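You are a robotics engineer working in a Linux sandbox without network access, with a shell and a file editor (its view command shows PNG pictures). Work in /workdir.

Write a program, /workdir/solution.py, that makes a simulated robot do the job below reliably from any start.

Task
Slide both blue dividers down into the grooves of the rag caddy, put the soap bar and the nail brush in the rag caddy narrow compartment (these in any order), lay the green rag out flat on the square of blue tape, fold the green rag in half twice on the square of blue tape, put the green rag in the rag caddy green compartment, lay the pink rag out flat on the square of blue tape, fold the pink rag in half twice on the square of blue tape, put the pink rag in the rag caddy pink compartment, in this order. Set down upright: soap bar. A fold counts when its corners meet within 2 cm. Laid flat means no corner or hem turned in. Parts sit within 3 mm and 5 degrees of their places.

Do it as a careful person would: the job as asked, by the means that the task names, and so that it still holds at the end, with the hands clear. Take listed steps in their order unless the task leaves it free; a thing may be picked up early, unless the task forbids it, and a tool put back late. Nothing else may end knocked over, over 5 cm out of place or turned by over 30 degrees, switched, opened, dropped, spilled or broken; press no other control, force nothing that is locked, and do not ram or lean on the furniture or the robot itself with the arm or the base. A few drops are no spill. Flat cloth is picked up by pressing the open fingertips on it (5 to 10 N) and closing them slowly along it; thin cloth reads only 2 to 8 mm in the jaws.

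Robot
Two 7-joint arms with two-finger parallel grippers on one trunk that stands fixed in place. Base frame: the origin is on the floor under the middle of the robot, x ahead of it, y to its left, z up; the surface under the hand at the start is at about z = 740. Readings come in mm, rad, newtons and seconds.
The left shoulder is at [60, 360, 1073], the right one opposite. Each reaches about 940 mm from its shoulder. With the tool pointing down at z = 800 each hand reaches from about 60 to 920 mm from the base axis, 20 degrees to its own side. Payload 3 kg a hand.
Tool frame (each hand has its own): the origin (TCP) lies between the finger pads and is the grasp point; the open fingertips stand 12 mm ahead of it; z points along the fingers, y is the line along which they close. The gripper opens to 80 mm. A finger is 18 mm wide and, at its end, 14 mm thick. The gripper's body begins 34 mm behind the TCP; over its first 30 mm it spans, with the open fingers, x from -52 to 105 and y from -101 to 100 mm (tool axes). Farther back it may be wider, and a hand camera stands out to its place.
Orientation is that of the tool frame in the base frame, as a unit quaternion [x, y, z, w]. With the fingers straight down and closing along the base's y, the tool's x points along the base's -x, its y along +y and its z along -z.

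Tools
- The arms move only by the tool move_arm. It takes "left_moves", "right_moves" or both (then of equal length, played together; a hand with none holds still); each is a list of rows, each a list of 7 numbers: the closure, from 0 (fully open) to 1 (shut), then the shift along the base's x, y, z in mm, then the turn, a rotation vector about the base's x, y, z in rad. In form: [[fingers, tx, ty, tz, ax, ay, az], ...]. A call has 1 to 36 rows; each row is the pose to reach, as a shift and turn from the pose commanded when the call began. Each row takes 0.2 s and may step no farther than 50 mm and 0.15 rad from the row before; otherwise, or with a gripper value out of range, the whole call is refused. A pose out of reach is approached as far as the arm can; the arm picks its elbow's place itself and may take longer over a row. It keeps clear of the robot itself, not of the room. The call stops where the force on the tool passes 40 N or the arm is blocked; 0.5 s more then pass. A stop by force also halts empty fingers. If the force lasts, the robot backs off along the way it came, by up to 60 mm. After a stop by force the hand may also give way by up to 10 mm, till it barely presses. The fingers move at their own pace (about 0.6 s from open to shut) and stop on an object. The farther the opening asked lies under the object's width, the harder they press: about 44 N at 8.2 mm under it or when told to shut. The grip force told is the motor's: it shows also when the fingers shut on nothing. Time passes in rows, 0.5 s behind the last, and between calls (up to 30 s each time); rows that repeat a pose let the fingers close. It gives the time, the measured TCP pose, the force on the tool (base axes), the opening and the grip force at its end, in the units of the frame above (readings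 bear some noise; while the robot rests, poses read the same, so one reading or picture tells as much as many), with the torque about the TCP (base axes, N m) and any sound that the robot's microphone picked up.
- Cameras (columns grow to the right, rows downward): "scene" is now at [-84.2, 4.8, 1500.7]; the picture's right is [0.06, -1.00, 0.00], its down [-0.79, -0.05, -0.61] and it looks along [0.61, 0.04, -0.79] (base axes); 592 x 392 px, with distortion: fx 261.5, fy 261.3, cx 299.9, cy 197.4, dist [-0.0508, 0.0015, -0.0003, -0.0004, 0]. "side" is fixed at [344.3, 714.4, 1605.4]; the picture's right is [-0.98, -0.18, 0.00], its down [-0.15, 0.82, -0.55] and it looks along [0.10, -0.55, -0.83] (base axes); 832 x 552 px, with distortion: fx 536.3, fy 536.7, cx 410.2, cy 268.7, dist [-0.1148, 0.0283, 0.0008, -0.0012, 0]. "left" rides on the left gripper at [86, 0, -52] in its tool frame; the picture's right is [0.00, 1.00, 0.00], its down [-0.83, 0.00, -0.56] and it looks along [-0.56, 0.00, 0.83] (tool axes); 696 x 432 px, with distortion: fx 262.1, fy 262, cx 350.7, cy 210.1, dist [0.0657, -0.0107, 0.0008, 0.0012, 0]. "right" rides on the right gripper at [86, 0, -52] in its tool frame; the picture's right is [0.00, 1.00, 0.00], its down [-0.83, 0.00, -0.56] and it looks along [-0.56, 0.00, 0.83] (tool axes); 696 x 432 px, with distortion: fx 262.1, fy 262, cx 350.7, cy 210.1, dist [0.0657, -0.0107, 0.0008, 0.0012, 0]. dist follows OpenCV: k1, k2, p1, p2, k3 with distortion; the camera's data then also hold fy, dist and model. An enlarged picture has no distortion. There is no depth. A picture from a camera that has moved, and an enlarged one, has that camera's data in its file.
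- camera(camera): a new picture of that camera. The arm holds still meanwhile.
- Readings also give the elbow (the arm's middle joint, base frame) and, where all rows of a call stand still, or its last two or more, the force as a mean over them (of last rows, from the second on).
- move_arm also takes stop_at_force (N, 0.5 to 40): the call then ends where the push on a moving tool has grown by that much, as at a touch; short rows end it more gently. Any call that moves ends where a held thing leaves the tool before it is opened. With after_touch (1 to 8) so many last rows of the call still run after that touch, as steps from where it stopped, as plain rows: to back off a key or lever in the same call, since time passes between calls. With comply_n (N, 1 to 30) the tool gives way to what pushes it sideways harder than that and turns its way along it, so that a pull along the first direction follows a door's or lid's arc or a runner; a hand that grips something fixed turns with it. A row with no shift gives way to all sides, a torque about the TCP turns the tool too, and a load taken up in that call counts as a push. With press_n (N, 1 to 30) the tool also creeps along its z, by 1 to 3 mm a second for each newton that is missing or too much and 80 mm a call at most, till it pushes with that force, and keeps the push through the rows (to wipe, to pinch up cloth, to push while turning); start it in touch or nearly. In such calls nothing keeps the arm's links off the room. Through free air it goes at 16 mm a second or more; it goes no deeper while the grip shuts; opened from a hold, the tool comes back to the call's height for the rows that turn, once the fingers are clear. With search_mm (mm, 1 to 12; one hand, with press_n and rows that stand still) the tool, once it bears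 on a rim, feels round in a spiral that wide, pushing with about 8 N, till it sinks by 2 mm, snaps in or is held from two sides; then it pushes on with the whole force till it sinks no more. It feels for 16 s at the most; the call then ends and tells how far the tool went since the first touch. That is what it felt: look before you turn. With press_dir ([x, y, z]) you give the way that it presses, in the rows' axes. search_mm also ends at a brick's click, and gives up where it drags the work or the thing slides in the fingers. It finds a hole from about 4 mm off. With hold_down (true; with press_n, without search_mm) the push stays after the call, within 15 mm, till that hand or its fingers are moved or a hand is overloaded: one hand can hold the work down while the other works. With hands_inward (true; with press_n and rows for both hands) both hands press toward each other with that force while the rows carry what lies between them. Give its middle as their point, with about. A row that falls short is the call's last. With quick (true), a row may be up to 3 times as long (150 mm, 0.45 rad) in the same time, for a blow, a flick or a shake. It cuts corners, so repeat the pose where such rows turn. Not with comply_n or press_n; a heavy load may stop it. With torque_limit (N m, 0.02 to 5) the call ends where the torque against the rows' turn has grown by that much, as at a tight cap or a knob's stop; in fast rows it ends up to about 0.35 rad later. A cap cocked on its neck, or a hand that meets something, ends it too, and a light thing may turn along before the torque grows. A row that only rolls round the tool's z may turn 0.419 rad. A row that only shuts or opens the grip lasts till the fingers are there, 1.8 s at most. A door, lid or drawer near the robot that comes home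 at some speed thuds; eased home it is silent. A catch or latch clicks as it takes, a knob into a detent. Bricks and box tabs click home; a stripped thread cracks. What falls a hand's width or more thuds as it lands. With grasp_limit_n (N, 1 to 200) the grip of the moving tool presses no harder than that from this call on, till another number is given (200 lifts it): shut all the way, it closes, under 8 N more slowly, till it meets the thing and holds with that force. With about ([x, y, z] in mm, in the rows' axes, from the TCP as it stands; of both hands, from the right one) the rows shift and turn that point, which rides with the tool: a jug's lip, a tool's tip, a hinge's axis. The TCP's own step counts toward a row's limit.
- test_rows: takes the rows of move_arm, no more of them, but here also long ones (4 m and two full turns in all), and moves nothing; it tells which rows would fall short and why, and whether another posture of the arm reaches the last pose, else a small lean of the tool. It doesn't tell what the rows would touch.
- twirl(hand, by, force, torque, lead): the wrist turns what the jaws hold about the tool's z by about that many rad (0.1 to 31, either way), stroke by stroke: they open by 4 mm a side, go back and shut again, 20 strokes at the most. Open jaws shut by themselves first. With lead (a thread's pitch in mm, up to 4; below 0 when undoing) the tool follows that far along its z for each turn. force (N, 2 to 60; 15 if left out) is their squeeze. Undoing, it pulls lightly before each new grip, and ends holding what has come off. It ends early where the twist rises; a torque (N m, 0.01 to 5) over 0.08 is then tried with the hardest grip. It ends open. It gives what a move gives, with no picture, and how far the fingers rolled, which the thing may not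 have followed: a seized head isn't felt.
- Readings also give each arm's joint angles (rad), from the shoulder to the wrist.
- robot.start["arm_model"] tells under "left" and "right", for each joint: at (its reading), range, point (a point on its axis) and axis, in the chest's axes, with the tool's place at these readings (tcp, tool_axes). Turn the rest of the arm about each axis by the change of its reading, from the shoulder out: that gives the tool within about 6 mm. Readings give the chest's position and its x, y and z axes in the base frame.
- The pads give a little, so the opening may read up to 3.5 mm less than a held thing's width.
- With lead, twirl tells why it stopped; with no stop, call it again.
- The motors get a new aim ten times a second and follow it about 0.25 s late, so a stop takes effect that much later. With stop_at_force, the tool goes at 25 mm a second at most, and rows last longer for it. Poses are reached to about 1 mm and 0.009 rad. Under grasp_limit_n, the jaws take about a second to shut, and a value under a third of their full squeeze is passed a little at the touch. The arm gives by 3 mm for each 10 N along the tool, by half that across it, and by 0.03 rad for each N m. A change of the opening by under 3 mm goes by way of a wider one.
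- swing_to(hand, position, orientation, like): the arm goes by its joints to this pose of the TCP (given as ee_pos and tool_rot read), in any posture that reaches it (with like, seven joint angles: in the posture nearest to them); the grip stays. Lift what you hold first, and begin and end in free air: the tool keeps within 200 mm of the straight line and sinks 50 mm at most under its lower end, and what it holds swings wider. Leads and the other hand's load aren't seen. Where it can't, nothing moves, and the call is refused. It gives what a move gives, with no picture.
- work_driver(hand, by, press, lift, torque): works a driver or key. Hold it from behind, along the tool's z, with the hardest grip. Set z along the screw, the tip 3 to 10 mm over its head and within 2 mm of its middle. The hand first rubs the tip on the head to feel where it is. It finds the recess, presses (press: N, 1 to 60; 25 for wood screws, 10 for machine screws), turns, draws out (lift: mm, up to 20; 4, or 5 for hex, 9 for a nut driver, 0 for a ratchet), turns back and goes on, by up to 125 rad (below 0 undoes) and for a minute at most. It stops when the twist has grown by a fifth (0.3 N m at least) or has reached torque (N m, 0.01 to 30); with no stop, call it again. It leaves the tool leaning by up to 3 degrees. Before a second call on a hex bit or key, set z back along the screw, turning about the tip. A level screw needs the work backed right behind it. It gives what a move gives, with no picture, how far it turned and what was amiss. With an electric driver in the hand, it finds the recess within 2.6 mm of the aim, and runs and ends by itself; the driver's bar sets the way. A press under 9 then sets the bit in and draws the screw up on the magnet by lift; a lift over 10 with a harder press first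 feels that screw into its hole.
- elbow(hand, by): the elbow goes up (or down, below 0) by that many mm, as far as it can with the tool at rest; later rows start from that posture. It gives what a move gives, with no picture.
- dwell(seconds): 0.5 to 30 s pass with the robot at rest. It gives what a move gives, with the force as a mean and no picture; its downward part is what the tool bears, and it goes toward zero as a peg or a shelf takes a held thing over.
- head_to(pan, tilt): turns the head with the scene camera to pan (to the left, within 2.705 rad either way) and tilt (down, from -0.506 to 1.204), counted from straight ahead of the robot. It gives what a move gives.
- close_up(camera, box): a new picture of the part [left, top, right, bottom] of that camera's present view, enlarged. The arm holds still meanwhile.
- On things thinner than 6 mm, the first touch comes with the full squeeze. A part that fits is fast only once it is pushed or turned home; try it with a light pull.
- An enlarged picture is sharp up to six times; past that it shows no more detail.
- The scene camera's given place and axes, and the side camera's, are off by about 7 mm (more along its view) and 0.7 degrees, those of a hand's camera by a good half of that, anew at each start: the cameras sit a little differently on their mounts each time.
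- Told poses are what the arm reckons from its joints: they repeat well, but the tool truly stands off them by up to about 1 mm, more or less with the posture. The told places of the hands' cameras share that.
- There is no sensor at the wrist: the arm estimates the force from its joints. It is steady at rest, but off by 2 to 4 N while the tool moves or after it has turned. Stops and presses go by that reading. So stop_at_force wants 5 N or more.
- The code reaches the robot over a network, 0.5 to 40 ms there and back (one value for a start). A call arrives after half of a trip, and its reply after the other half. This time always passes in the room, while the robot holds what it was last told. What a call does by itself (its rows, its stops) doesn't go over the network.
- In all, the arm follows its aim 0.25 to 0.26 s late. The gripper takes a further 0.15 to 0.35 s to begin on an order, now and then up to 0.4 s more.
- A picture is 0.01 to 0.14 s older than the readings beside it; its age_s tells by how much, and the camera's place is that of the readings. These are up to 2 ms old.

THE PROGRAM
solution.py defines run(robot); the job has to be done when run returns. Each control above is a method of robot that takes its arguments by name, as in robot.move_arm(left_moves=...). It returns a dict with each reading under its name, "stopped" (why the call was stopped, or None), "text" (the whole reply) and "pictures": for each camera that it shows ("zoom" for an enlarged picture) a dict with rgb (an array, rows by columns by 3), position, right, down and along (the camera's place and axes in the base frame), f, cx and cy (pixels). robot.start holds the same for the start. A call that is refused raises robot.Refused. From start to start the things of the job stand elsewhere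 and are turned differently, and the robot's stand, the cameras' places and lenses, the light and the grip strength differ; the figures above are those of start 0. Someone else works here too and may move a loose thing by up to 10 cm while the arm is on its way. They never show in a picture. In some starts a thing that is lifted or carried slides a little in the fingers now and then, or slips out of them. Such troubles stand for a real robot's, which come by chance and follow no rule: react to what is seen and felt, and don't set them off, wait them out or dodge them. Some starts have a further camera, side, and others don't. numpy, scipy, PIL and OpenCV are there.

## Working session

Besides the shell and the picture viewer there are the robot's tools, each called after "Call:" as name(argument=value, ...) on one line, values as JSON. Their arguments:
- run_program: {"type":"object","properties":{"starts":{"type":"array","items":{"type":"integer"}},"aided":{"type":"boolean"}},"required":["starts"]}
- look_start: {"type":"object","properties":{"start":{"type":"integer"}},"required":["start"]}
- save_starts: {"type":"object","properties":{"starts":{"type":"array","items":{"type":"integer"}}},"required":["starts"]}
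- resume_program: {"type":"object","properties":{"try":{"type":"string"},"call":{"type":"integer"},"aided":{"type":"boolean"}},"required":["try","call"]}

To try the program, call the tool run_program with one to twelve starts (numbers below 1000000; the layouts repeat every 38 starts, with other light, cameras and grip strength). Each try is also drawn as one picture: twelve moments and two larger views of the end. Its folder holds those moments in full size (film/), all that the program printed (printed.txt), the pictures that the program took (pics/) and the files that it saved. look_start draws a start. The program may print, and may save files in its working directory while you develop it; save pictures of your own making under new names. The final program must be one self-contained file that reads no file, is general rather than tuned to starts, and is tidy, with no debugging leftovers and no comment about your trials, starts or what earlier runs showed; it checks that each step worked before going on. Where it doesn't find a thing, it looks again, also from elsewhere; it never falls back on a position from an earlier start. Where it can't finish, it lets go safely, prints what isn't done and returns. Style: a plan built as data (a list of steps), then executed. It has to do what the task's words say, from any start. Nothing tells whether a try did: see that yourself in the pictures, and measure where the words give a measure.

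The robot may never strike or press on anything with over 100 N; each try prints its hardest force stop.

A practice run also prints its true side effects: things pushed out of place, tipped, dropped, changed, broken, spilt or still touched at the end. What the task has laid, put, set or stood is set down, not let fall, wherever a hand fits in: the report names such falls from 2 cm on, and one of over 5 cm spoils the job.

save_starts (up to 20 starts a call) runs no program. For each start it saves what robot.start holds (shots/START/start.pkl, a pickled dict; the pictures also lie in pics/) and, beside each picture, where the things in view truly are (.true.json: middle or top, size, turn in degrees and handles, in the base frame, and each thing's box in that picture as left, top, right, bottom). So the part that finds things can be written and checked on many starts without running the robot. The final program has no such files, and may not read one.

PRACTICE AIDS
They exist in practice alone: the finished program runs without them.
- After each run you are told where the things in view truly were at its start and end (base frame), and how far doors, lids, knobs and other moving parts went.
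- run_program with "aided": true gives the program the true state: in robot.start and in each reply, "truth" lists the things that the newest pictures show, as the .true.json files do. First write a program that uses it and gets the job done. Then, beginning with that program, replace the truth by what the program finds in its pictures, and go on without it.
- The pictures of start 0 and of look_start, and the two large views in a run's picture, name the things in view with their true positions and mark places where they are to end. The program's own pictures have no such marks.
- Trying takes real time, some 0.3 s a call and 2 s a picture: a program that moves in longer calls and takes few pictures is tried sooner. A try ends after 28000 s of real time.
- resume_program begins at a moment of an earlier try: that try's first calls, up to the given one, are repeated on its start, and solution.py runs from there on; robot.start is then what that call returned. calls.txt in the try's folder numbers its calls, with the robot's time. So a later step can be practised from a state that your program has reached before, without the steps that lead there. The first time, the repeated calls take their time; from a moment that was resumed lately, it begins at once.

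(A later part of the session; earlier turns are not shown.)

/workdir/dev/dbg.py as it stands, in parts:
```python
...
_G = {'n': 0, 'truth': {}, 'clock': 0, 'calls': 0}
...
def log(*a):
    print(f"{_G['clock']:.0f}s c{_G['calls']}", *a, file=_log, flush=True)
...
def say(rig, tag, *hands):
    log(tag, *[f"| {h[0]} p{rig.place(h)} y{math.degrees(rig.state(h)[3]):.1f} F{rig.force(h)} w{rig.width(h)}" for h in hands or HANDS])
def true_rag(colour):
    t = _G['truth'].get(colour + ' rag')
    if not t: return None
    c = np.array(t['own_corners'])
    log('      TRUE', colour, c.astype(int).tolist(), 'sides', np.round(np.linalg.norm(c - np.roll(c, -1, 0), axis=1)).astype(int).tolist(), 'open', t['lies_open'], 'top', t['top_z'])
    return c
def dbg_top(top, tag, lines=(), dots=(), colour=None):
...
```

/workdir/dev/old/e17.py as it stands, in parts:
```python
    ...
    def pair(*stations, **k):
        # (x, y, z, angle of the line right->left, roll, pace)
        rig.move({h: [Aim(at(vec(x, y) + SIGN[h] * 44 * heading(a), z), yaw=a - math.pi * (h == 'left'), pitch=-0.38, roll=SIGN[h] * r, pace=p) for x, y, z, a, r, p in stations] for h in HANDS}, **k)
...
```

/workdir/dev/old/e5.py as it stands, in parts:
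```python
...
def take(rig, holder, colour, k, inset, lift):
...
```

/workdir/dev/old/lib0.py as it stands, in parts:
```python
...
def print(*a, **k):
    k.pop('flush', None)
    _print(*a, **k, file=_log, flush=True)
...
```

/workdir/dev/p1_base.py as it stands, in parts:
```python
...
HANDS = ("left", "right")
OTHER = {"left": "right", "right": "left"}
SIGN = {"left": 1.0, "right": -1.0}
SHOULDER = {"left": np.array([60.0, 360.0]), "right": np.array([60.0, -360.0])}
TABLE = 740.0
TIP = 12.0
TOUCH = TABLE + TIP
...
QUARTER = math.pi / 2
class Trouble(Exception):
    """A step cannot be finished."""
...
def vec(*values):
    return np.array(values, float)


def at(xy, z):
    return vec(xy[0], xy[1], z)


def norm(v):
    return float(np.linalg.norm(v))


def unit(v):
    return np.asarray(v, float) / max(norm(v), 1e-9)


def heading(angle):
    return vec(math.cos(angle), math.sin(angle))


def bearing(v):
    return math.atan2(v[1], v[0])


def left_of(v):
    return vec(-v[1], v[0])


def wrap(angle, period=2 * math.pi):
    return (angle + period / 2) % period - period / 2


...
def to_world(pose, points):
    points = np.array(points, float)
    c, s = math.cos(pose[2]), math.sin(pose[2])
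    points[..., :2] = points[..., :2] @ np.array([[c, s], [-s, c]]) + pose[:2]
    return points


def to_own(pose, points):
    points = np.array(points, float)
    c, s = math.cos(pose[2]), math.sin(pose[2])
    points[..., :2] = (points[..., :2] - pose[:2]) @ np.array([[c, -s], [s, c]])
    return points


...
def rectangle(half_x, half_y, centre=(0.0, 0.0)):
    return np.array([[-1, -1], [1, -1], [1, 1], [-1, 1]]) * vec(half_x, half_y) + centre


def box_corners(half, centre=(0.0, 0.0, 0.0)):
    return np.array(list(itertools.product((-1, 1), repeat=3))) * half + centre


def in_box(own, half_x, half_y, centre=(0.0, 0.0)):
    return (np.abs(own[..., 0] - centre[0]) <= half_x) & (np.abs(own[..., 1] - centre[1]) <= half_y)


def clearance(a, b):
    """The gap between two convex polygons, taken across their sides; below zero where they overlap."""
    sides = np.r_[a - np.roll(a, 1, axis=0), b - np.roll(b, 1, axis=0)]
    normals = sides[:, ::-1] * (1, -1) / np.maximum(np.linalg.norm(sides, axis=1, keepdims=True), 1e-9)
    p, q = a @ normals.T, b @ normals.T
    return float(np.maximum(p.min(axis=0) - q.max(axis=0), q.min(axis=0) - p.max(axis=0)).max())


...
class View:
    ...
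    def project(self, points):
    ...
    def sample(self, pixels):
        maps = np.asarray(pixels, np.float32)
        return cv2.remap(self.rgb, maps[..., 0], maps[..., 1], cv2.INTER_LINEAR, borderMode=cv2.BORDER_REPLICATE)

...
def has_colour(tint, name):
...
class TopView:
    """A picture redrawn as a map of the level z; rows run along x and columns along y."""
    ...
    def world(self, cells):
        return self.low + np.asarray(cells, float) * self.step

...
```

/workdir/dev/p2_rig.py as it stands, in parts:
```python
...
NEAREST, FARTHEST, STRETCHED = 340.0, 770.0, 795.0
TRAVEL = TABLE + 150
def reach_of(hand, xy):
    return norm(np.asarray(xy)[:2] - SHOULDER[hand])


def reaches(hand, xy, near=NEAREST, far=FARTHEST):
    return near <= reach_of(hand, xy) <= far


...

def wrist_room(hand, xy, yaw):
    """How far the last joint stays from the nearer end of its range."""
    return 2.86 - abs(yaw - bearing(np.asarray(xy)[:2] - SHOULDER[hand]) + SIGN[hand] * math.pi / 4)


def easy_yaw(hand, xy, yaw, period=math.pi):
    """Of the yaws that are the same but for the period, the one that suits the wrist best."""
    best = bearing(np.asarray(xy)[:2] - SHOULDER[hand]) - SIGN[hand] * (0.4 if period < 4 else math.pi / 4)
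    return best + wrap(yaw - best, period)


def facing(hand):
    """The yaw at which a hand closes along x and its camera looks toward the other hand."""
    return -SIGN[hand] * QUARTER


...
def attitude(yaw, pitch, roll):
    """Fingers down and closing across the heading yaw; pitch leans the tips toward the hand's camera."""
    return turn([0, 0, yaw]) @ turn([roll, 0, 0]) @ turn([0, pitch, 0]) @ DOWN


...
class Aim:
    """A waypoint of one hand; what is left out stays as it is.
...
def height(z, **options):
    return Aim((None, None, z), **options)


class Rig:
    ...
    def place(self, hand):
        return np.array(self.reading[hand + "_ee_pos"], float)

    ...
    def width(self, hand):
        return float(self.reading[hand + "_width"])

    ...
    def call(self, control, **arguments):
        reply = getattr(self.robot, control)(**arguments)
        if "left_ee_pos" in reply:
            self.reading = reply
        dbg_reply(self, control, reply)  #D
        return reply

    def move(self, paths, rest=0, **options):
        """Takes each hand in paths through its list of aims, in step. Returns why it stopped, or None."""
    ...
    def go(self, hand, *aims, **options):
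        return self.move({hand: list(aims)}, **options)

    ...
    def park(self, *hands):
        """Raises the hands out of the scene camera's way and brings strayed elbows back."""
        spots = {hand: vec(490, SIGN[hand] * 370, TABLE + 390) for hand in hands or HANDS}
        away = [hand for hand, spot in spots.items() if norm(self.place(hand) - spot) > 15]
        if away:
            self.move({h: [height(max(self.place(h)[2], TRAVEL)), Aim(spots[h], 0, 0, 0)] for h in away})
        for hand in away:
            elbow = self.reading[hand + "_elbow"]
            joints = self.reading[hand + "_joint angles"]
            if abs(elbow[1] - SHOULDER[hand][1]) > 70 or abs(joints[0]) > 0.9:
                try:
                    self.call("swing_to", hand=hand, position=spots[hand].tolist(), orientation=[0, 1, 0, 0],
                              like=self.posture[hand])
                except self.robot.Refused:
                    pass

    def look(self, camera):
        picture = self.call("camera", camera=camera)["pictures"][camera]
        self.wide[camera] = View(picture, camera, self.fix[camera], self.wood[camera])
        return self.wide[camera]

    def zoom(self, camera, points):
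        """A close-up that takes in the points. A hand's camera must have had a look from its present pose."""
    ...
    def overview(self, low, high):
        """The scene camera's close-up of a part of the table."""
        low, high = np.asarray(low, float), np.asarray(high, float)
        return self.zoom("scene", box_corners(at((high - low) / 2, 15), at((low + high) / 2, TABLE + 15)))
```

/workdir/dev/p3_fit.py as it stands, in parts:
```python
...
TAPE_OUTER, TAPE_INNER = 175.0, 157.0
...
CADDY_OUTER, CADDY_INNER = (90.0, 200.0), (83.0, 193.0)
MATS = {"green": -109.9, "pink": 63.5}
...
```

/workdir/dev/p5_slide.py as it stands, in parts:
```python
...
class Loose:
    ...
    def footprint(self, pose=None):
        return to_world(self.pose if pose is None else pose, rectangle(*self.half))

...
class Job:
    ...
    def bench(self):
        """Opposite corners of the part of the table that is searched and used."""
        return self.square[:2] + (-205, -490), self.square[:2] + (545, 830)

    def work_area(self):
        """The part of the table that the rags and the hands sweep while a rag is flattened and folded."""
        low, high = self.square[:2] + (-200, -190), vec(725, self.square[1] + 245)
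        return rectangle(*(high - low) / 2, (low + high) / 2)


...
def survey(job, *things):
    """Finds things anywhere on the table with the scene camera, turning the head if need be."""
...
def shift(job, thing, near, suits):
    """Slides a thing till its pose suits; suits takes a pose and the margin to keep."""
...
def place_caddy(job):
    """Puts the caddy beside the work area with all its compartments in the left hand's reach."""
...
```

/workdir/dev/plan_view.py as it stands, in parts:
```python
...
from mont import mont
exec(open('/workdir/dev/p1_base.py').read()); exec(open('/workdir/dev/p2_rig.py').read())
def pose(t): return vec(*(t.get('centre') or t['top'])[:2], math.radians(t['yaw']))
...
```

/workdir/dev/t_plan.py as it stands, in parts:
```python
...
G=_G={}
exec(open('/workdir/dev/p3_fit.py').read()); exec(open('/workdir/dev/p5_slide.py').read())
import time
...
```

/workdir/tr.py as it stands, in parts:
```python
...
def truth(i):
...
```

View /tmp/m.png

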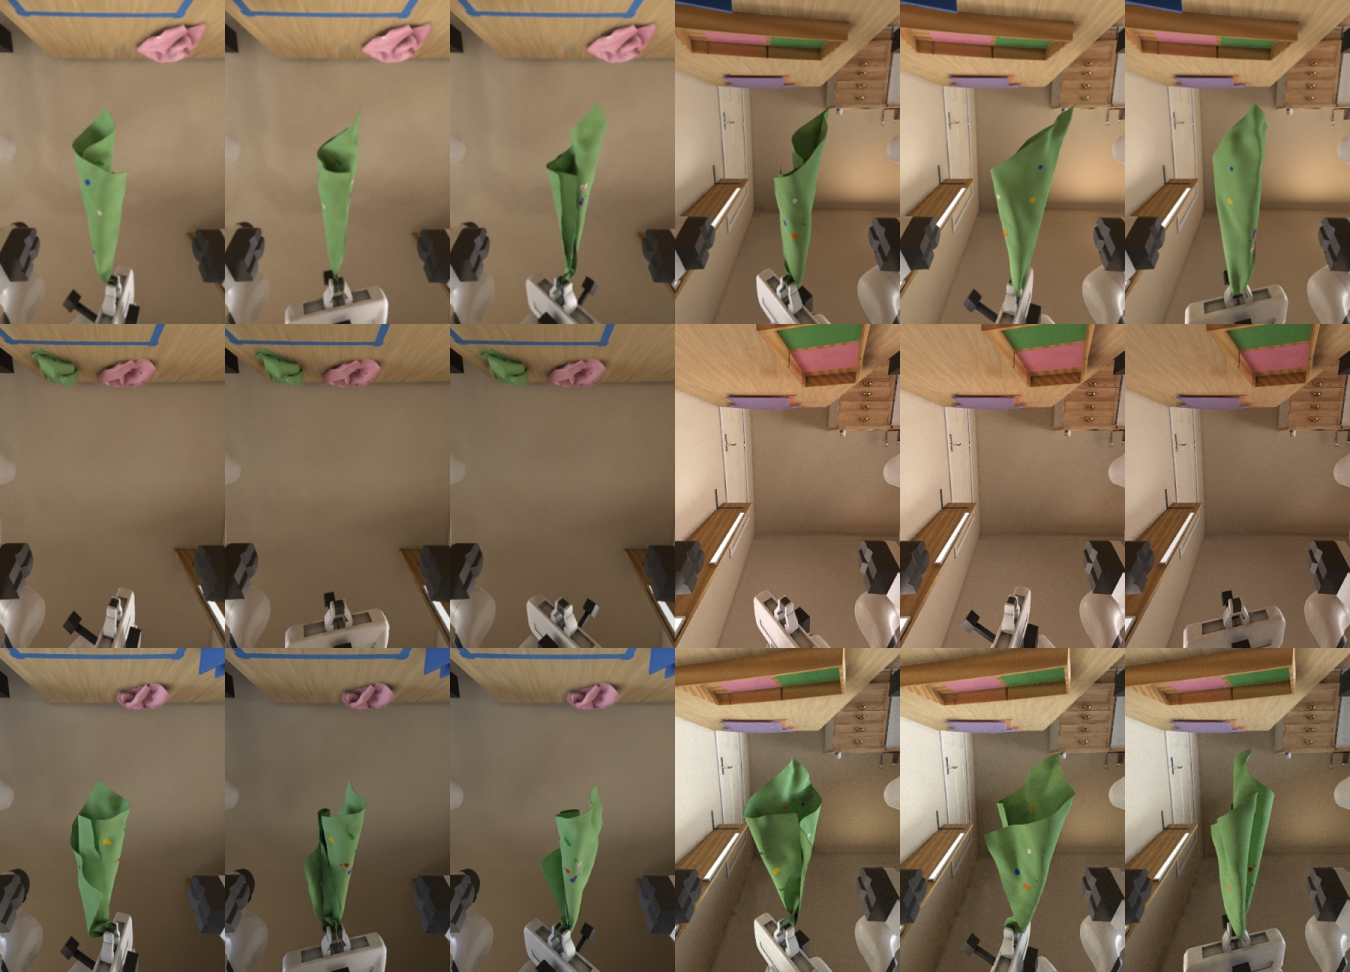

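```bash
cd /workdir/dev; cat > p7_a_see.py <<'E'


# ---------------------------------------------------------------- a rag on the table

RAG = 266.0


class Outline:
    """A rag seen from above: its edge as points 2 mm apart, counterclockwise, and the places that it covers."""

    def __init__(self, top, mask):
        self.top = top  #D
        contour = max(cv2.findContours(mask.astype(np.uint8), cv2.RETR_EXTERNAL, cv2.CHAIN_APPROX_NONE)[0], key=len)
        edge = top.world(ndimage.gaussian_filter1d(contour[:, 0, ::-1].astype(float), 1.0, axis=0, mode="wrap"))
        if cv2.contourArea(edge.astype(np.float32), True) < 0:
            edge = edge[::-1]
        edge = np.r_[edge, edge[:1]]
        walked = np.r_[0, np.cumsum(np.linalg.norm(np.diff(edge, axis=0), axis=1))]
        self.edge = np.stack([np.interp(np.arange(0, walked[-1], 2.0), walked, edge[:, k]) for k in (0, 1)], -1)
        self.body = top.grid[mask]
        self.area = len(self.body) * top.step ** 2
        self.centre = self.body.mean(axis=0)
        self.hull = cv2.convexHull(self.edge.astype(np.float32))[:, 0].astype(float)

    def stretch(self, first, last):
        return self.edge.take(np.arange(first, last + 1), axis=0, mode="wrap")

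    def bends(self, arm):
        """How far the edge turns to the left at each point, between the points arm mm before and after it."""
        ahead = np.roll(self.edge, -int(arm / 2), axis=0) - self.edge
        behind = self.edge - np.roll(self.edge, int(arm / 2), axis=0)
        return wrap(np.arctan2(ahead[:, 1], ahead[:, 0]) - np.arctan2(behind[:, 1], behind[:, 0]))

    def tips(self, least):
        bends = self.bends(20)
        return np.nonzero((bends > least) & (bends >= ndimage.maximum_filter1d(bends, 21, mode="wrap")))[0]

    def clean_corners(self):
        """The rag's own corners where they lie open: square, with straight sides and not cut short."""
        corners = []
        for index in self.tips(1.0):
            sides = [self.stretch(index - 19, index - 5), self.stretch(index + 5, index + 19)]
            ways = [unit(side[-5:].mean(axis=0) - side[:5].mean(axis=0)) for side in sides]
            bend = wrap(bearing(ways[1]) - bearing(ways[0]))
            if abs(bend - QUARTER) > 0.4:
                continue
            normals = np.array([left_of(way) for way in ways])
            point = np.linalg.solve(normals, [side.mean(axis=0) @ n for side, n in zip(sides, normals)])
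            waviness = max(np.ptp(side @ n) for side, n in zip(sides, normals))
            cut = np.linalg.norm(self.stretch(index - 5, index + 5) - point, axis=1).min()
            if waviness < 5 and cut < 6:
                corners.append((index, point))
        return corners

    def clean_hems(self):
        """Pairs of clean corners with a whole hem between them; the rag lies to the left of the way from the first."""
        hems = []
        for (i, a), (j, b) in itertools.permutations(self.clean_corners(), 2):
            between = self.stretch(i, j + len(self.edge) * (j < i))
            if abs(norm(b - a) - RAG + 6) < 16 and np.abs((between - a) @ left_of(unit(b - a))).max() < 22:
                hems.append((a, b))
        return hems

    def extent(self, way):
        along = self.body @ way
        return np.percentile(along, 0.1), np.percentile(along, 99.9)


def rag_mask(job, top, colour):
    """The largest patch of the colour outside the caddy, together with the stains on it."""
    mask = top.mask(colour) & ~in_box(to_own(job.caddy.pose, top.grid), *np.add(CADDY_OUTER, 4))
    labels, count = ndimage.label(ndimage.binary_opening(mask))
    if not count:
        return mask & False
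    mask = labels == 1 + np.argmax(np.bincount(labels.ravel())[1:])
    on_tape = np.abs(np.abs(to_own(job.square, top.grid)).max(axis=-1) - (TAPE_OUTER + TAPE_INNER) / 2) < 14
    stained = (np.linalg.norm(top.tint[..., :2], axis=-1) > 0.22) & ~on_tape & ~top.mask("green") & ~top.mask("pink")
    stained &= ndimage.distance_transform_edt(~mask) * top.step < 14
    labels, _ = ndimage.label(ndimage.binary_closing(mask | ndimage.binary_opening(stained, iterations=2), iterations=2))
    return ndimage.binary_fill_holes(labels == np.bincount(labels[mask]).argmax())


def see_rag(job, colour):
    """The outline of a rag that lies on the table, from the scene camera."""
    rig = job.rig
    rig.park()
    low, high = job.bench()
    for pan in (None, None, -0.3, 0.35, 0.06):
        if pan is not None:
            rig.call("head_to", pan=pan, tilt=0.9)
            rig.look("scene")
        if colour not in job.rags:
            survey(job, job.caddy)
            top = TopView(rig.overview(low + (60, 0), high - (60, 150)), low - 30, high, TABLE + 10, 3.0)
            body = top.grid[rag_mask(job, top, colour)]
            if len(body) < 400:
                continue
            job.rags[colour] = body
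        near = job.rags.pop(colour)
        corners = near.min(axis=0) - 45, near.max(axis=0) + 45
        top = TopView(rig.overview(*corners), *corners, TABLE + 1.5, 1.0)
        mask = rag_mask(job, top, colour)
        if mask.sum() > 4000 and not (mask[[1, -2]].any() or mask[:, [1, -2]].any()):
            outline = Outline(top, mask)
            job.rags[colour] = outline.hull
            return outline
    raise Trouble(f"the {colour} rag is not in sight")


def pinch(rig, grips, gap, pitch=0.0, depth=0.0):
    """Presses the open fingertips on the cloth and closes them along it; grips gives each hand's place and yaw."""
    touch = TABLE + TIP * math.cos(pitch) + 9 * abs(math.sin(pitch)) - depth
    hover(rig, grips, touch + 16, gap, pitch)
    rig.move({h: [Aim(at(xy, touch), yaw, pitch, 0, pace=6)] for h, (xy, yaw) in grips.items()}, rest=1)
    say(rig, 'pressed', *grips)  #D
    rig.move({h: [Aim(gap=0)] for h in grips})
    say(rig, 'pinched', *grips)  #D
    if not all(holds_cloth(rig, h) for h in grips):
        raise Dropped


def hover(rig, grips, z, gap, pitch=0.0):
    """Brings the hands down over their places, each from its own side."""
    paths = {}
    for hand, (xy, yaw) in grips.items():
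        aside = vec(0, SIGN[hand] * 90) - 50 * heading(yaw) if pitch else vec(0, 0)
        paths[hand] = [Aim(at(eased(hand, xy + aside), TABLE + 190), yaw, pitch, 0, gap),
                       Aim(at(eased(hand, xy, 295), TABLE + 75)), Aim(at(xy, z), pace=30)]
    rig.move(paths, rest=1)


def holds_cloth(rig, hand):
    return rig.gap[hand] < 1 and rig.width(hand) > 0.9


def carry(rig, paths, rest=0):
    """Moves hands that hold cloth."""
    holders = [hand for hand in paths if rig.gap[hand] < 1]
    if rig.move(paths, rest=rest) or not all(holds_cloth(rig, hand) for hand in holders):
        raise Dropped


def open_hands(rig, hands, gap):
    rig.move({h: [Aim(gap=gap)] for h in hands})
    rig.move({h: [height(rig.place(h)[2] + 30, pace=15)] for h in hands})


def set_down_cloth(job):
    """Lays down whatever cloth the hands still hold, and opens them."""
    rig = job.rig
    holders = [hand for hand in HANDS if holds_cloth(rig, hand)]
    if len(holders) == 1 and rig.place(holders[0])[2] > TABLE + 60:
        hand = holders[0]
        rig.go(OTHER[hand], Aim(gap=60))
        rig.park(OTHER[hand])
        x, y = job.station()
        rig.go(hand, Aim((x + 200, y, TABLE + 330), facing(hand), 0, 0), Aim((x + 20, y, TABLE + 35), pace=30))
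    elif holders:
        rig.move({h: [Aim((None, None, min(rig.place(h)[2], TABLE + 60)), pitch=0, roll=0, pace=30)] for h in holders})
    open_hands(rig, HANDS, 40)
    rig.park()
E
cat > p7_b_hang.py <<'E'


# ---------------------------------------------------------------- a hanging rag

HANG_Z = TABLE + 560
DIAGONAL = RAG * math.sqrt(2)


def hang_spot(holder):
    return vec(520, SIGN[holder] * 45, HANG_Z)


def watching(holder, level):
    """The free hand's aim at which its camera looks at the hanging rag from the given height."""
    free = OTHER[holder]
    return Aim(at(hang_spot(holder)[:2] + (0, SIGN[free] * 250), level + 61), facing(free), -1.2, 0, 80)


class Profile:
    """The hanging rag as the free hand sees it, drawn on an upright plane through the holding hand."""

    def __init__(self, rig, holder, colour):
        view = rig.look(OTHER[holder])
        state = rig.state(holder)
        self.pose, self.eye = state[[0, 1, 3]], view.place
        self.across = left_of(unit(state[:2] - view.place[:2]))
        self.offsets, self.levels = np.arange(-170, 170, 1.0), state[2] + np.arange(-390, -90, 1.0)
        plane = np.dstack([np.broadcast_to(self.point(self.offsets), (len(self.levels), len(self.offsets), 2)),
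                           np.broadcast_to(self.levels[:, None], (len(self.levels), len(self.offsets)))])
        self.rgb = view.sample(view.project(plane))
        tint = view.tint(cv2.GaussianBlur(self.rgb, (0, 0), 0.8))
        labels, _ = ndimage.label(ndimage.binary_closing(has_colour(tint, colour), iterations=2))
        under_hand = labels[-45:, 110:-110]
        if np.count_nonzero(under_hand) < 300:
            raise Dropped
        self.mask = labels == np.bincount(under_hand[under_hand > 0]).argmax()
        rows, columns = np.nonzero(self.mask)
        self.tip = at(self.point(self.offsets[columns[rows < rows[0] + 3]].mean()), self.levels[rows[0]])
        self.truth = _G['truth'].get(colour + ' rag')  #D

    def point(self, offsets):
        return self.pose[:2] + np.multiply.outer(offsets, self.across)

    def flatten(self, own):
        """Where places in the holding hand's frame show on the plane, as offset and height."""
        ways = to_world(self.pose, own) - self.eye
        ahead = unit(self.pose[:2] - self.eye[:2])
        shown = self.eye + ways * (norm(self.pose[:2] - self.eye[:2]) / (ways[..., :2] @ ahead))[..., None]
        return np.stack([(shown[..., :2] - self.pose[:2]) @ self.across, shown[..., 2]], -1)

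    def tip_miss(self, own):
        return vec((self.tip[:2] - self.pose[:2]) @ self.across, self.tip[2]) - self.flatten(own)


def scan(rig, holder, colour):
    """Turns the hanging rag before the free hand's camera. Gives its profiles and its lowest tip's own place."""
    free = OTHER[holder]
    rig.go(free, watching(holder, HANG_Z - 320), rest=1)
    level = Profile(rig, holder, colour).tip[2] + 35
    yaw = rig.state(holder)[3]
    step = 0.52 * np.sign(easy_yaw(holder, hang_spot(holder), 0, 1e-6) - SIGN[holder] * 0.38 - yaw + 1e-3)
    profiles = []
    for k in range(6):
        carry(rig, {holder: [Aim(hang_spot(holder), yaw + k * step, rows=8, gentle=True)],
                    free: [watching(holder, level)]}, rest=2)
        profiles.append(Profile(rig, holder, colour))
    fit = optimize.least_squares(lambda own: np.concatenate([p.tip_miss(own) for p in profiles]),
                                 vec(0, 0, level - 35), loss="soft_l1", f_scale=3.0)
    dbg_scan(profiles, fit, colour)  #D
    return profiles, fit.x


def section(profiles, tip, above):
    """The places that the rag's level cut, so far above its tip, covers in all profiles."""
    steps = np.arange(-90, 90.1, 1.5)
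    cells = np.array([tip + (x, y, above) for x in steps for y in steps])
    outside = np.zeros(len(cells))
    for profile in profiles:
        miss = np.clip(profile.tip_miss(tip), -12, 12)
        shown = profile.flatten(cells) + miss
        row = np.clip(int(profile.flatten(tip + (0, 0, above))[1] + miss[1] - profile.levels[0]), 0, len(profile.levels) - 1)
        runs, _ = ndimage.label(profile.mask[row])
        if runs.any():
            nearest = np.argmin(np.where(runs > 0, np.abs(profile.offsets - profile.flatten(tip)[0] - miss[0]), np.inf))
            run = profile.offsets[runs == runs[nearest]]
            outside = np.maximum(outside, np.maximum(run[0] - shown[:, 0], shown[:, 0] - run[-1]))
    return cells[outside <= outside.min() + 1.5, :2]


def hems_of(cut):
    """The two ends of a cut through the hanging corner, each with the way in which the cloth runs out there."""
    hull = cv2.convexHull(cut.astype(np.float32))[:, 0].astype(float)
    a, b = max(itertools.product(hull, hull), key=lambda pair: norm(pair[0] - pair[1]))
    bulge = (hull - a) @ left_of(unit(b - a))
    spine = (a + b) / 2 + left_of(unit(b - a)) * (bulge.max() + bulge.min())
    return [(end, unit(end - spine)) for end in (a, b)]


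def take_hanging(rig, holder, colour, tip, bites, gap, pitch):
    """The free hand takes the rag at one of the bites, each an own place and the own way from which to come."""
    free, spot = OTHER[holder], hang_spot(holder)
    now = rig.state(holder)[3]
    choices = [(easy_yaw(holder, spot, SIGN[free] * QUARTER - bearing(way), 2 * math.pi), own) for own, way in bites]
    yaw, own = max(choices, key=lambda c: 30 * min(wrist_room(holder, spot, c[0]), 0.4) - abs(c[0] - now))
    yaw += np.sign(now - yaw) * max(0.25 - wrist_room(holder, spot, yaw), 0)
    carry(rig, {holder: [Aim(spot, yaw, rows=12, gentle=True)]}, rest=6)
    profile = Profile(rig, holder, colour)
    miss = np.clip(profile.tip_miss(tip), -10, 10)
    goal = to_world(profile.pose, own) + at(miss[0] * profile.across, miss[1])
    back = attitude(facing(free), pitch, 0)[:, 2]
    rig.go(free, Aim(goal - 85 * back, facing(free), pitch, 0, gap), rest=1)
    rig.go(free, Aim(goal, pace=15), rest=1)
    before = rig.look(free)  #D
    rig.go(free, Aim(gap=0))
    dbg_took(rig, free, colour, before, profile, goal, miss)  #D
    if holds_cloth(rig, free):
        return True
    rig.go(free, Aim(gap=gap))
    rig.go(free, Aim(goal - 120 * back, pace=25))
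    return False


def hand_over(rig, holder):
    """Both hands hold the rag; the lower one rises to be the holder, while the other brings its end down and lets go."""
    taker = OTHER[holder]
    length = norm(rig.place(holder) - rig.place(taker))
    top, side = hang_spot(taker), vec(0, SIGN[taker], 0)
    middle = vec(top[0], 0, HANG_Z - length / 2)
    half = min(max(0.4 * length, 85), length / 2 - 8)
    carry(rig, {holder: [Aim(middle - 0.7 * half * side + (0, 0, 0.7 * half), facing(holder), -0.3, 0, pace=30),
                         Aim(middle - half * side, pitch=-0.7, pace=30),
                         Aim(top - 35 * side - (0, 0, length - 25), pitch=-1.5, pace=30)],
                taker: [Aim(middle + 0.7 * half * side - (0, 0, 0.7 * half), pitch=-1.2, pace=30),
                        Aim(middle + half * side, pitch=-0.7, pace=30), Aim(top, pitch=0, pace=30)]})
    rig.go(holder, Aim(gap=80))
    rig.go(holder, Aim(rig.place(holder) - 60 * side - (0, 0, 30), pace=20), watching(taker, HANG_Z - 320))
    rig.call("dwell", seconds=5)
    return taker


def pick_up(job, outline, attempt):
    """Takes the rag near one of its tips and lets it hang. Returns the hand that holds it."""
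    rig = job.rig
    low, high = job.bench()
    others = [p for p in job.rags.values() if p is not outline.hull] + [job.caddy.footprint(), job.board.footprint()]
    choices = []
    for index, hand in itertools.product(range(0, len(outline.edge), 4), HANDS):
        tip = outline.edge[index]
        inward = unit(outline.body[np.linalg.norm(outline.body - tip, axis=1) < 45].mean(axis=0) - tip)
        xy = tip + (22 + 12 * (attempt % 3)) * inward
        yaw = easy_yaw(hand, xy, bearing(inward))
        fingers = to_world(np.r_[xy, yaw], rectangle(14, 45))
        room = min([xy[1] - low[1] - 110, high[0] - xy[0] - 80] + [clearance(fingers, other) for other in others])
        strain = max(NEAREST - reach_of(hand, xy), reach_of(hand, xy) - FARTHEST, 0)
        merit = norm(tip - outline.centre) + 30 * outline.bends(20)[index] + 3 * min(room, 5) - 3 * strain
        choices.append((merit - 0.05 * reach_of(hand, xy), hand, xy, yaw))
    _, hand, xy, yaw = max(choices, key=lambda choice: choice[0])
    dbg_top(outline.top, 'pick ' + hand, [outline.edge], [xy])  #D
    pinch(rig, {hand: (xy, yaw)}, 50)
    spot = hang_spot(hand)
    carry(rig, {hand: [Aim(at(eased(hand, xy, 295), TABLE + 75), pace=25), Aim(at(eased(hand, xy), TABLE + 240))]})
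    carry(rig, {hand: [Aim(spot, facing(hand), pace=45, gentle=True)]}, rest=10)
    return hand


def spread_and_lay(job, holder):
    """Draws the rag out level between the hands and lays it down away from the robot."""
    rig = job.rig
    taker = OTHER[holder]
    half = norm(rig.place(holder) - rig.place(taker)) / 2
    middle, side = vec(500, job.station()[1] + 10, HANG_Z - 190), vec(0, SIGN[taker], 0)
    slant = 0.66 * half * (side - (0, 0, 1))
    carry(rig, {holder: [Aim(middle - slant, pace=30), Aim(middle - (half - 2) * side, pace=30)],
                taker: [Aim(middle + slant, pitch=-0.9, pace=30), Aim(middle + (half - 2) * side, pitch=0, pace=30)]},
          rest=4)
    dbg_side(rig, middle)  #D
    lay(rig, 700, 1, 225, TABLE + 24)
    open_hands(rig, HANDS, 36)


def open_in_air(job, outline, colour, attempt):
    """Hangs the rag by a corner, takes a hem near the opposite one and lays it with two clean corners showing."""
    rig = job.rig
    holder, changes = pick_up(job, outline, attempt), 0
    for _ in range(6):
        profiles, tip = scan(rig, holder, colour)
        if HANG_Z - tip[2] > DIAGONAL - 42 - 15 * changes:
            ends = hems_of(section(profiles, tip, 56))
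            bites = [(at(end - 14 * way, tip[2] + 56), way) for end, way in ends]
            if take_hanging(rig, holder, colour, tip, bites, 44, -1.57):
                spread_and_lay(job, holder)
                return
        else:
            cut = section(profiles, tip, 17)
            way = unit(np.subtract(*[end for end, _ in hems_of(section(profiles, tip, 30))]))
            bites = [(at(cut.mean(axis=0), tip[2] + 17), side * way) for side in (-1, 1)]
            if take_hanging(rig, holder, colour, tip, bites, 64, -1.85):
                holder, changes = hand_over(rig, holder), changes + 1
    raise Dropped
E
cat > p7_c_flat.py <<'E'


# ---------------------------------------------------------------- laying a rag out flat


def lay(rig, end, sense, hang, z):
    """Lays the cloth that hangs between the hands down along x, the hands leading in the given sense up to end."""
    ramp = ((-hang - 74, hang + 12, 48), (-hang + 36, hang - 38, 35), (-14, 35, 35), (0, z - TABLE, 8))
    paths = {h: [Aim((end + sense * dx, None, TABLE + dz), pace=pace) for dx, dz, pace in ramp] for h in HANDS}
    carry(rig, {h: [Aim((end + sense * ramp[0][0], None, TABLE + hang + 35), gentle=True)] for h in HANDS}, rest=2)
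    carry(rig, paths)


def hem_grips(hem, sense):
    """Where the hands pinch a hem's corners so that the rag trails them when they lay it in the given sense."""
    a, b = hem
    along = unit(b - a)
    spots = [a + 17 * along + 24 * left_of(along), b - 17 * along + 24 * left_of(along)][::-sense]
    slant = wrap(bearing(spots[0] - spots[1]) - QUARTER)
    return {hand: (xy, facing(hand) + slant) for hand, xy in zip(HANDS, spots)}, slant


def relay(job, hems):
    """Lifts the rag by the corners of a hem and lays it on the square, or first away from the robot. False if it cannot."""
    rig = job.rig
    choices = []
    for hem, sense in itertools.product(hems, (-1, 1)):
        grips, slant = hem_grips(hem, sense)
        if abs(slant) < 1.75 and all(reaches(h, xy, 272, STRETCHED) and wrist_room(h, xy, yaw) > 0.2
                                     for h, (xy, yaw) in grips.items()):
            choices.append((abs(slant) + 2 * sense, sense, grips))
    if not choices:
        return False
    _, sense, grips = min(choices, key=lambda choice: choice[0])
    log('relay sense', sense, {h: (g[0], round(g[1], 2)) for h, g in grips.items()})  #D
    pinch(rig, grips, 30)
    left, right = (grips[hand][0] for hand in HANDS)
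    half, slant = norm(left - right) / 2, wrap(bearing(left - right) - QUARTER)
    x, y = job.station()
    start, goal = np.r_[(left + right) / 2, slant], vec(x + 130 if sense < 0 else 470, y, 0)
    shares = ((0.0, 50, 20), (0.25, 150, 35), (0.5, 240, 40), (0.75, 295, 40), (1.0, 305, 40))
    poses = [(start + share * (goal - start), dz, pace) for share, dz, pace in shares]
    carry(rig, {h: [Aim(at(to_world(p, vec(0, SIGN[h] * half)), TABLE + dz), facing(h) + p[2], pace=pace)
                    for p, dz, pace in poses] for h in HANDS}, rest=3)
    dbg_side(rig, at(goal, TABLE + 305))  #D
    lay(rig, x - RAG / 2 + 24 if sense < 0 else 720, sense, RAG - 16, TOUCH)
    open_hands(rig, HANDS, 32)
    return True


def flat_corners(job, outline):
    """The four corners, counterclockwise from the near left one, if the rag lies flat and straight on the square."""
    hems = outline.clean_hems()
    if len(hems) != 4 or outline.area < 0.955 * RAG ** 2:
        return None
    corners = np.array([a for a, _ in hems])
    corners = np.roll(corners, -np.argmax((corners - outline.centre) @ (-1, 1)), axis=0)
    slant = wrap(bearing(corners[0] + corners[3] - corners[1] - corners[2]) - QUARTER)
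    return corners if abs(slant) < 0.2 and np.abs(to_own(job.square, corners)).max() < TAPE_OUTER else None


def square_up(rig, corners):
    """Smooths a skewed rag by drawing out the ends of its shorter diagonal. False if it is square already."""
    diagonals = [corners[[0, 2]], corners[[3, 1]]]
    lengths = [norm(a - b) for a, b in diagonals]
    log('diagonals', np.round(lengths, 1))  #D
    if np.ptp(lengths) < 5:
        return False
    ends = dict(zip(HANDS, diagonals[int(np.argmin(lengths))]))
    way, pull = unit(ends["left"] - ends["right"]), np.ptp(lengths) / 4 + 2
    spots = {h: ends[h] - SIGN[h] * 24 * way for h in HANDS}
    hover(rig, {h: (spots[h], facing(h)) for h in HANDS}, TOUCH + 16, 6)
    rig.move({h: [Aim(at(spots[h], TOUCH), pace=8)] for h in HANDS}, rest=1)
    rig.move({h: [Aim(at(spots[h] + SIGN[h] * pull * way, TOUCH), pace=3)] for h in HANDS}, rest=1)
    rig.move({h: [height(TOUCH + 25, pace=15)] for h in HANDS})
    return True


def lay_flat(job, colour):
    """Works on the rag till it lies flat and square on the tape. Returns its corners."""
    pulls = 0
    for attempt in range(24):
        outline = see_rag(job, colour)
        corners, hems = flat_corners(job, outline), outline.clean_hems()
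        dbg_outline(outline, colour, corners, hems)  #D
        try:
            if corners is None:
                pulls = 0
                job.rags[colour] = job.work_area()
                if not relay(job, hems):
                    job.rags[colour] = outline.hull
                    open_in_air(job, outline, colour, attempt)
                    job.rags[colour] = job.work_area()
            elif pulls < 3 and square_up(job.rig, corners):
                pulls += 1
            else:
                return corners
        except Dropped:
            log('DROPPED', job.rig.width('left'), job.rig.width('right'))  #D
            set_down_cloth(job)
            del job.rags[colour]
    raise Trouble(f"the {colour} rag does not come to lie flat")
E
cat >> dbg.py <<'E'
def dbg_name(tag, ext='jpg'):
    _G['n'] += 1
    return f"d{_G['n']:02d}_{tag}.{ext}"
def dbg_outline(o, colour, corners, hems):
    c = true_rag(colour)
    cc = [p for _, p in o.clean_corners()]
    err = [] if c is None else [np.round(min((p - k[:2] for k in c), key=norm)).astype(int).tolist() for p in cc]
    log(f'OUTLINE area {o.area / RAG ** 2:.3f} corners {len(cc)} err {err} hems {len(hems)} flat {corners is not None}')
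    dbg_top(o.top, f'outline {o.area / RAG ** 2:.2f} h{len(hems)}', [], cc, colour)
    pickle.dump(dict(rgb=o.top.rgb.astype(np.uint8), tint=o.top.tint.astype(np.float16), low=o.top.low, truth=c, colour=colour), open(f"d{_G['n']:02d}_top.pkl", 'wb'))
def dbg_scan(profiles, fit, colour):
    tr = []
    for p in profiles:
        if p.truth:
            k = np.array(p.truth['own_corners']); tr.append(to_own(p.pose, k[np.argmin(k[:, 2])]))
    log('SCAN length', round(HANG_Z - fit.x[2]), 'tip', fit.x, 'miss', np.abs(fit.fun).max().round(1), *(['true', np.mean(tr, 0), np.ptp(tr, axis=0), 'corner drops', np.sort(HANG_Z - k[:, 2]).astype(int)] if tr else []))
    ims = []
    for p in profiles:
        im = np.ascontiguousarray(np.clip(p.rgb, 0, 255).astype(np.uint8)[::-1, :, ::-1])
        cv2.drawContours(im, cv2.findContours(p.mask[::-1].astype(np.uint8), cv2.RETR_EXTERNAL, cv2.CHAIN_APPROX_NONE)[0], -1, (255, 255, 255), 1)
        ims.append(im[:, 70:-70])
    im = np.zeros((300, 200, 3), np.uint8)
    for dz, col in ((56, (0, 0, 200)), (36, (0, 160, 0)), (17, (255, 80, 0))):
        for c in section(profiles, fit.x, dz): cv2.circle(im, (int(100 + c[0]), int(150 - c[1])), 1, col, -1)
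    for e, w in hems_of(section(profiles, fit.x, 56)): cv2.line(im, (int(100 + e[0]), int(150 - e[1])), (int(100 + e[0] + 20 * w[0]), int(150 - e[1] - 20 * w[1])), (255, 255, 255))
    cv2.circle(im, (100, 150), 2, (0, 255, 255), -1); cv2.circle(im, (int(100 + fit.x[0]), int(150 - fit.x[1])), 2, (255, 255, 255), -1)
    name = dbg_name('scan'); cv2.imwrite(name, np.hstack(ims + [im]))
    pickle.dump([{k: (v.astype(np.uint8) if k == 'rgb' else v) for k, v in p.__dict__.items()} for p in profiles], open(name[:-3] + 'pkl', 'wb'))
def dbg_took(rig, free, colour, before, profile, goal, miss):
    after = rig.look(free); t = _G['truth'].get(colour + ' rag')
    log('TOOK', free, 'w', rig.width(free), 'miss', miss, 'off', rig.place(free) - goal, 'corners at', np.sort(np.linalg.norm(np.array(t['own_corners']) - rig.place(free), axis=1)).astype(int) if t else '')
    ims = [cv2.resize(v.rgb[::-1, 150:-150, ::-1].astype(np.uint8), (275, 300)) for v in (before, after)]
    cv2.imwrite(dbg_name('took'), np.hstack([np.ascontiguousarray(np.clip(profile.rgb, 0, 255).astype(np.uint8)[::-1, 70:-70, ::-1])] + ims))
def dbg_side(rig, middle):
    v = rig.zoom('scene', box_corners(vec(10, 200, 160), middle - (0, 0, 130)))
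    cv2.imwrite(dbg_name('spread'), v.rgb[..., ::-1].astype(np.uint8))
E
python3 - <<'E'
s=open('p2_rig.py').read()
s=s.replace('''def wrist_room(''','''def eased(hand, xy, radius=NEAREST):
    """The place, moved ahead as far as it takes to keep the radius from the shoulder."""
    aside = xy[1] - SHOULDER[hand][1]
    return vec(max(xy[0], SHOULDER[hand][0] + math.sqrt(max(radius ** 2 - aside ** 2, 0))), xy[1])


def wrist_room(''')
s=s.replace("vec(490, SIGN[hand] * 370, TABLE + 390)","vec(580, SIGN[hand] * 385, TABLE + 410)")
s=s.replace('''            self.move({h: [height(max(self.place(h)[2], TRAVEL)), Aim(spots[h], 0, 0, 0)] for h in away})
''','''            self.move({h: [Aim(at(eased(h, self.place(h)), max(self.place(h)[2], TRAVEL))),
                           Aim(at(eased(h, self.place(h)) + (0, SIGN[h] * 70), max(self.place(h)[2], TRAVEL + 60))),
                           Aim(spots[h], 0, 0, 0)] for h in away})
''')
s=s.replace('''    best = bearing(np.asarray(xy)[:2] - SHOULDER[hand]) - SIGN[hand] * (0.4 if period < 4 else math.pi / 4)
    return best + wrap(yaw - best, period)''','''    best = middle_yaw(hand, xy) + SIGN[hand] * (0.38 if period < 4 else 0.0)
    return best + wrap(yaw - best, period)''')
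s=s.replace('''def wrist_room(hand, xy, yaw):
    """How far the last joint stays from the nearer end of its range."""
    return 2.86 - abs(yaw - bearing(np.asarray(xy)[:2] - SHOULDER[hand]) + SIGN[hand] * math.pi / 4)
''','''def middle_yaw(hand, xy):
    """The yaw at which the last joint is in the middle of its range."""
    return bearing(np.asarray(xy)[:2] - SHOULDER[hand]) - SIGN[hand] * math.pi / 4


def wrist_room(hand, xy, yaw):
    return 2.86 - abs(yaw - middle_yaw(hand, xy))
''')
open('p2_rig.py','w').write(s)
s=open('p7_b_hang.py').read()
s=s.replace("    step = 0.52 * np.sign(easy_yaw(holder, hang_spot(holder), 0, 1e-6) - SIGN[holder] * 0.38 - yaw + 1e-3)\n","    step = math.copysign(0.52, middle_yaw(holder, hang_spot(holder)) - yaw)\n")
s=s.replace("    carry(rig, {hand: [Aim(spot, facing(hand), pace=45, gentle=True)]}, rest=10)","    carry(rig, {hand: [Aim(spot, middle_yaw(hand, spot) + math.copysign(1.3, yaw - middle_yaw(hand, spot)), gentle=True)]},\n          rest=10)")
s=s.replace("Aim(middle + half * side, pitch=-0.7, pace=30), Aim(top, pitch=0, pace=30)]})","Aim(middle + half * side, pitch=-0.7, pace=30), Aim(top, pitch=0, pace=30)]})")
open('p7_b_hang.py','w').write(s)
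s=open('p5_slide.py').read()
s=s.replace('''    def work_area(self):''','''    def station(self):
        """Where on the square a rag is laid: off its middle, away from the right shoulder and the other rag."""
        return self.square[:2] + (np.clip(450 - self.square[0], 0, 22), 14)

    def work_area(self):''')
open('p5_slide.py','w').write(s)
E
cat > plan_cloth.py <<'E'


def quick_clear(job):
    survey(job, job.caddy, job.board)
    for colour in MATS: see_rag(job, colour)
    place_caddy(job)
    board = job.board
    shift(job, board, lambda: board.pose, lambda pose, margin: clearance(board.footprint(pose), job.work_area()) >= margin)


def first_rag(job):
    lay_flat(job, 'green' if round(job.square[1] / 50) % 2 else 'pink')


PLAN = [("square", find_square), ("clear", quick_clear), ("flat", first_rag)]
E
sed -n '/^def run/,$p' p9_plan.py > p9_run.py; sed -i '/^def run/,$d' p9_plan.py; cat > b.sh <<'E'
#!/bin/bash
cd /workdir/dev; python3 build.py p1_base.py dbg.py p2_rig.py p3_fit.py p4_cal.py p5_slide.py p6_parts.py $(ls p7_*.py p8_*.py 2>/dev/null) ${1:-p9_plan.py} p9_run.py
E
sed -i 's/for attempt in range(24):/for attempt in range(_G.get("tries", 24)):/' p7_c_flat.py; echo "_G['tries'] = 5" >> plan_cloth.py; echo >> plan_cloth.py; ./b.sh plan_cloth.py
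cat > lint.py <<'E'
import ast,builtins,symtable,sys
src=open('/workdir/solution.py').read(); top=symtable.symtable(src,'s','exec')
defined={s.get_name() for s in top.get_symbols() if s.is_assigned() or s.is_imported() or s.is_namespace()}|set(dir(builtins))
used=set()
def walk(t):
    for s in t.get_symbols():
        if s.is_referenced() and (s.is_global() or t is top):
            used.add(s.get_name())
            if s.get_name() not in defined: print('undefined',s.get_name(),'in',t.get_name())
    for c in t.get_children(): walk(c)
walk(top)
if '-u' in sys.argv: print('unused',sorted(defined-used-set(dir(builtins))))
E
python3 lint.py
```

```text
1861 lines
```

Call:
run_program(starts=[1,5], aided=true)

```text
start 1: the program ran to its end; ended at 324 s after 171 calls; force stops 1, the hardest at 40 N; side effects: none; picture: runs/035_start1/film.png
truly, at the start (base frame, mm): rag caddy middle [593.0, 296.0, 760.0], turned -100.0 degrees; divider middle [679.0, 12.0, 769.0], turned -19.0 degrees; divider middle [693.0, 54.0, 769.0], turned -19.0 degrees; soap bar middle [812.0, -11.0, 764.0], turned 71.0 degrees; rag caddy narrow compartment top [764.0, 264.0, 746.0], turned -100.0 degrees; nail brush middle [872.0, -32.0, 764.0], turned 71.0 degrees; green rag middle [420.0, -421.0, 760.0], its own corners [[368.0, -492.0, 744.0], [411.0, -423.0, 741.0], [407.0, -301.0, 741.0], [412.0, -487.0, 762.0]], 24% lying open; square of blue tape top [490.0, -40.0, 740.0], turned -90.0 degrees; rag caddy green compartment top [486.0, 316.0, 746.0], turned -100.0 degrees; pink rag middle [674.0, -333.0, 758.0], its own corners [[708.0, -378.0, 743.0], [728.0, -243.0, 744.0], [705.0, -269.0, 744.0], [608.0, -415.0, 741.0]], 30% lying open; rag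 caddy pink compartment top [657.0, 284.0, 746.0], turned -100.0 degrees; divider board middle [747.0, 12.0, 750.0], turned -19.0 degrees
truly, at the end (base frame, mm): rag caddy middle [621.0, 324.0, 760.0], turned -101.0 degrees; divider middle [809.0, 47.0, 769.0], turned -49.0 degrees; divider middle [842.0, 76.0, 769.0], turned -49.0 degrees; soap bar middle [913.0, -38.0, 764.0], turned 41.0 degrees; rag caddy narrow compartment top [791.0, 292.0, 746.0], turned -101.0 degrees; nail brush middle [956.0, -86.0, 764.0], turned 41.0 degrees; green rag middle [473.0, -19.0, 742.0], its own corners [[595.0, 122.0, 741.0], [605.0, -140.0, 747.0], [353.0, -157.0, 741.0], [340.0, 89.0, 745.0]], 96% lying open; square of blue tape top [490.0, -40.0, 740.0], turned -90.0 degrees; rag caddy green compartment top [513.0, 344.0, 746.0], turned -101.0 degrees; pink rag middle [674.0, -333.0, 758.0], its own corners [[708.0, -378.0, 743.0], [728.0, -243.0, 744.0], [705.0, -269.0, 744.0], [608.0, -415.0, 741.0]], 30% lying open; rag caddy pink compartment top [684.0, 312.0, 746.0], turned -101.0 degrees
TROUBLE flat the green rag does not come to lie flat

start 5: the program ran to its end; ended at 238 s after 125 calls; force stops 0; side effects: none; picture: runs/035_start5/film.png
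truly, at the start (base frame, mm): rag caddy middle [487.0, 253.0, 760.0], turned -7.0 degrees; divider middle [669.0, -135.0, 769.0], turned -7.0 degrees; divider middle [674.0, -91.0, 769.0], turned -7.0 degrees; soap bar middle [804.0, -130.0, 764.0], turned 83.0 degrees; rag caddy narrow compartment top [509.0, 425.0, 746.0], turned -7.0 degrees; nail brush middle [867.0, -138.0, 764.0], turned 83.0 degrees; green rag middle [363.0, -427.0, 757.0], its own corners [[308.0, -514.0, 741.0], [348.0, -432.0, 741.0], [369.0, -308.0, 741.0], [330.0, -474.0, 743.0]], 26% lying open; square of blue tape top [440.0, -90.0, 740.0], turned -90.0 degrees; rag caddy green compartment top [473.0, 145.0, 746.0], turned -7.0 degrees; pink rag middle [531.0, -476.0, 757.0], its own corners [[538.0, -525.0, 742.0], [594.0, -384.0, 744.0], [513.0, -381.0, 741.0], [442.0, -576.0, 741.0]], 35% lying open; rag caddy pink compartment top [495.0, 317.0, 746.0], turned -7.0 degrees; divider board middle [736.0, -121.0, 750.0], turned -7.0 degrees
truly, at the end (base frame, mm): rag caddy middle [487.0, 371.0, 760.0], turned -8.0 degrees; divider middle [714.0, -350.0, 769.0], turned 8.0 degrees; divider middle [708.0, -307.0, 769.0], turned 8.0 degrees; soap bar middle [843.0, -311.0, 764.0], turned 98.0 degrees; rag caddy narrow compartment top [511.0, 543.0, 746.0], turned -8.0 degrees; nail brush middle [907.0, -302.0, 764.0], turned 98.0 degrees; green rag middle [363.0, -427.0, 757.0], its own corners [[308.0, -514.0, 741.0], [348.0, -432.0, 741.0], [369.0, -308.0, 741.0], [330.0, -474.0, 743.0]], 26% lying open; square of blue tape top [440.0, -90.0, 740.0], turned -90.0 degrees; rag caddy green compartment top [472.0, 264.0, 746.0], turned -8.0 degrees; pink rag middle [444.0,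 -70.0, 742.0], its own corners [[582.0, -192.0, 743.0], [568.0, 69.0, 741.0], [313.0, 57.0, 741.0], [318.0, -202.0, 741.0]], 98% lying open; rag caddy pink compartment top [496.0, 435.0, 746.0], turned -8.0 degrees
```

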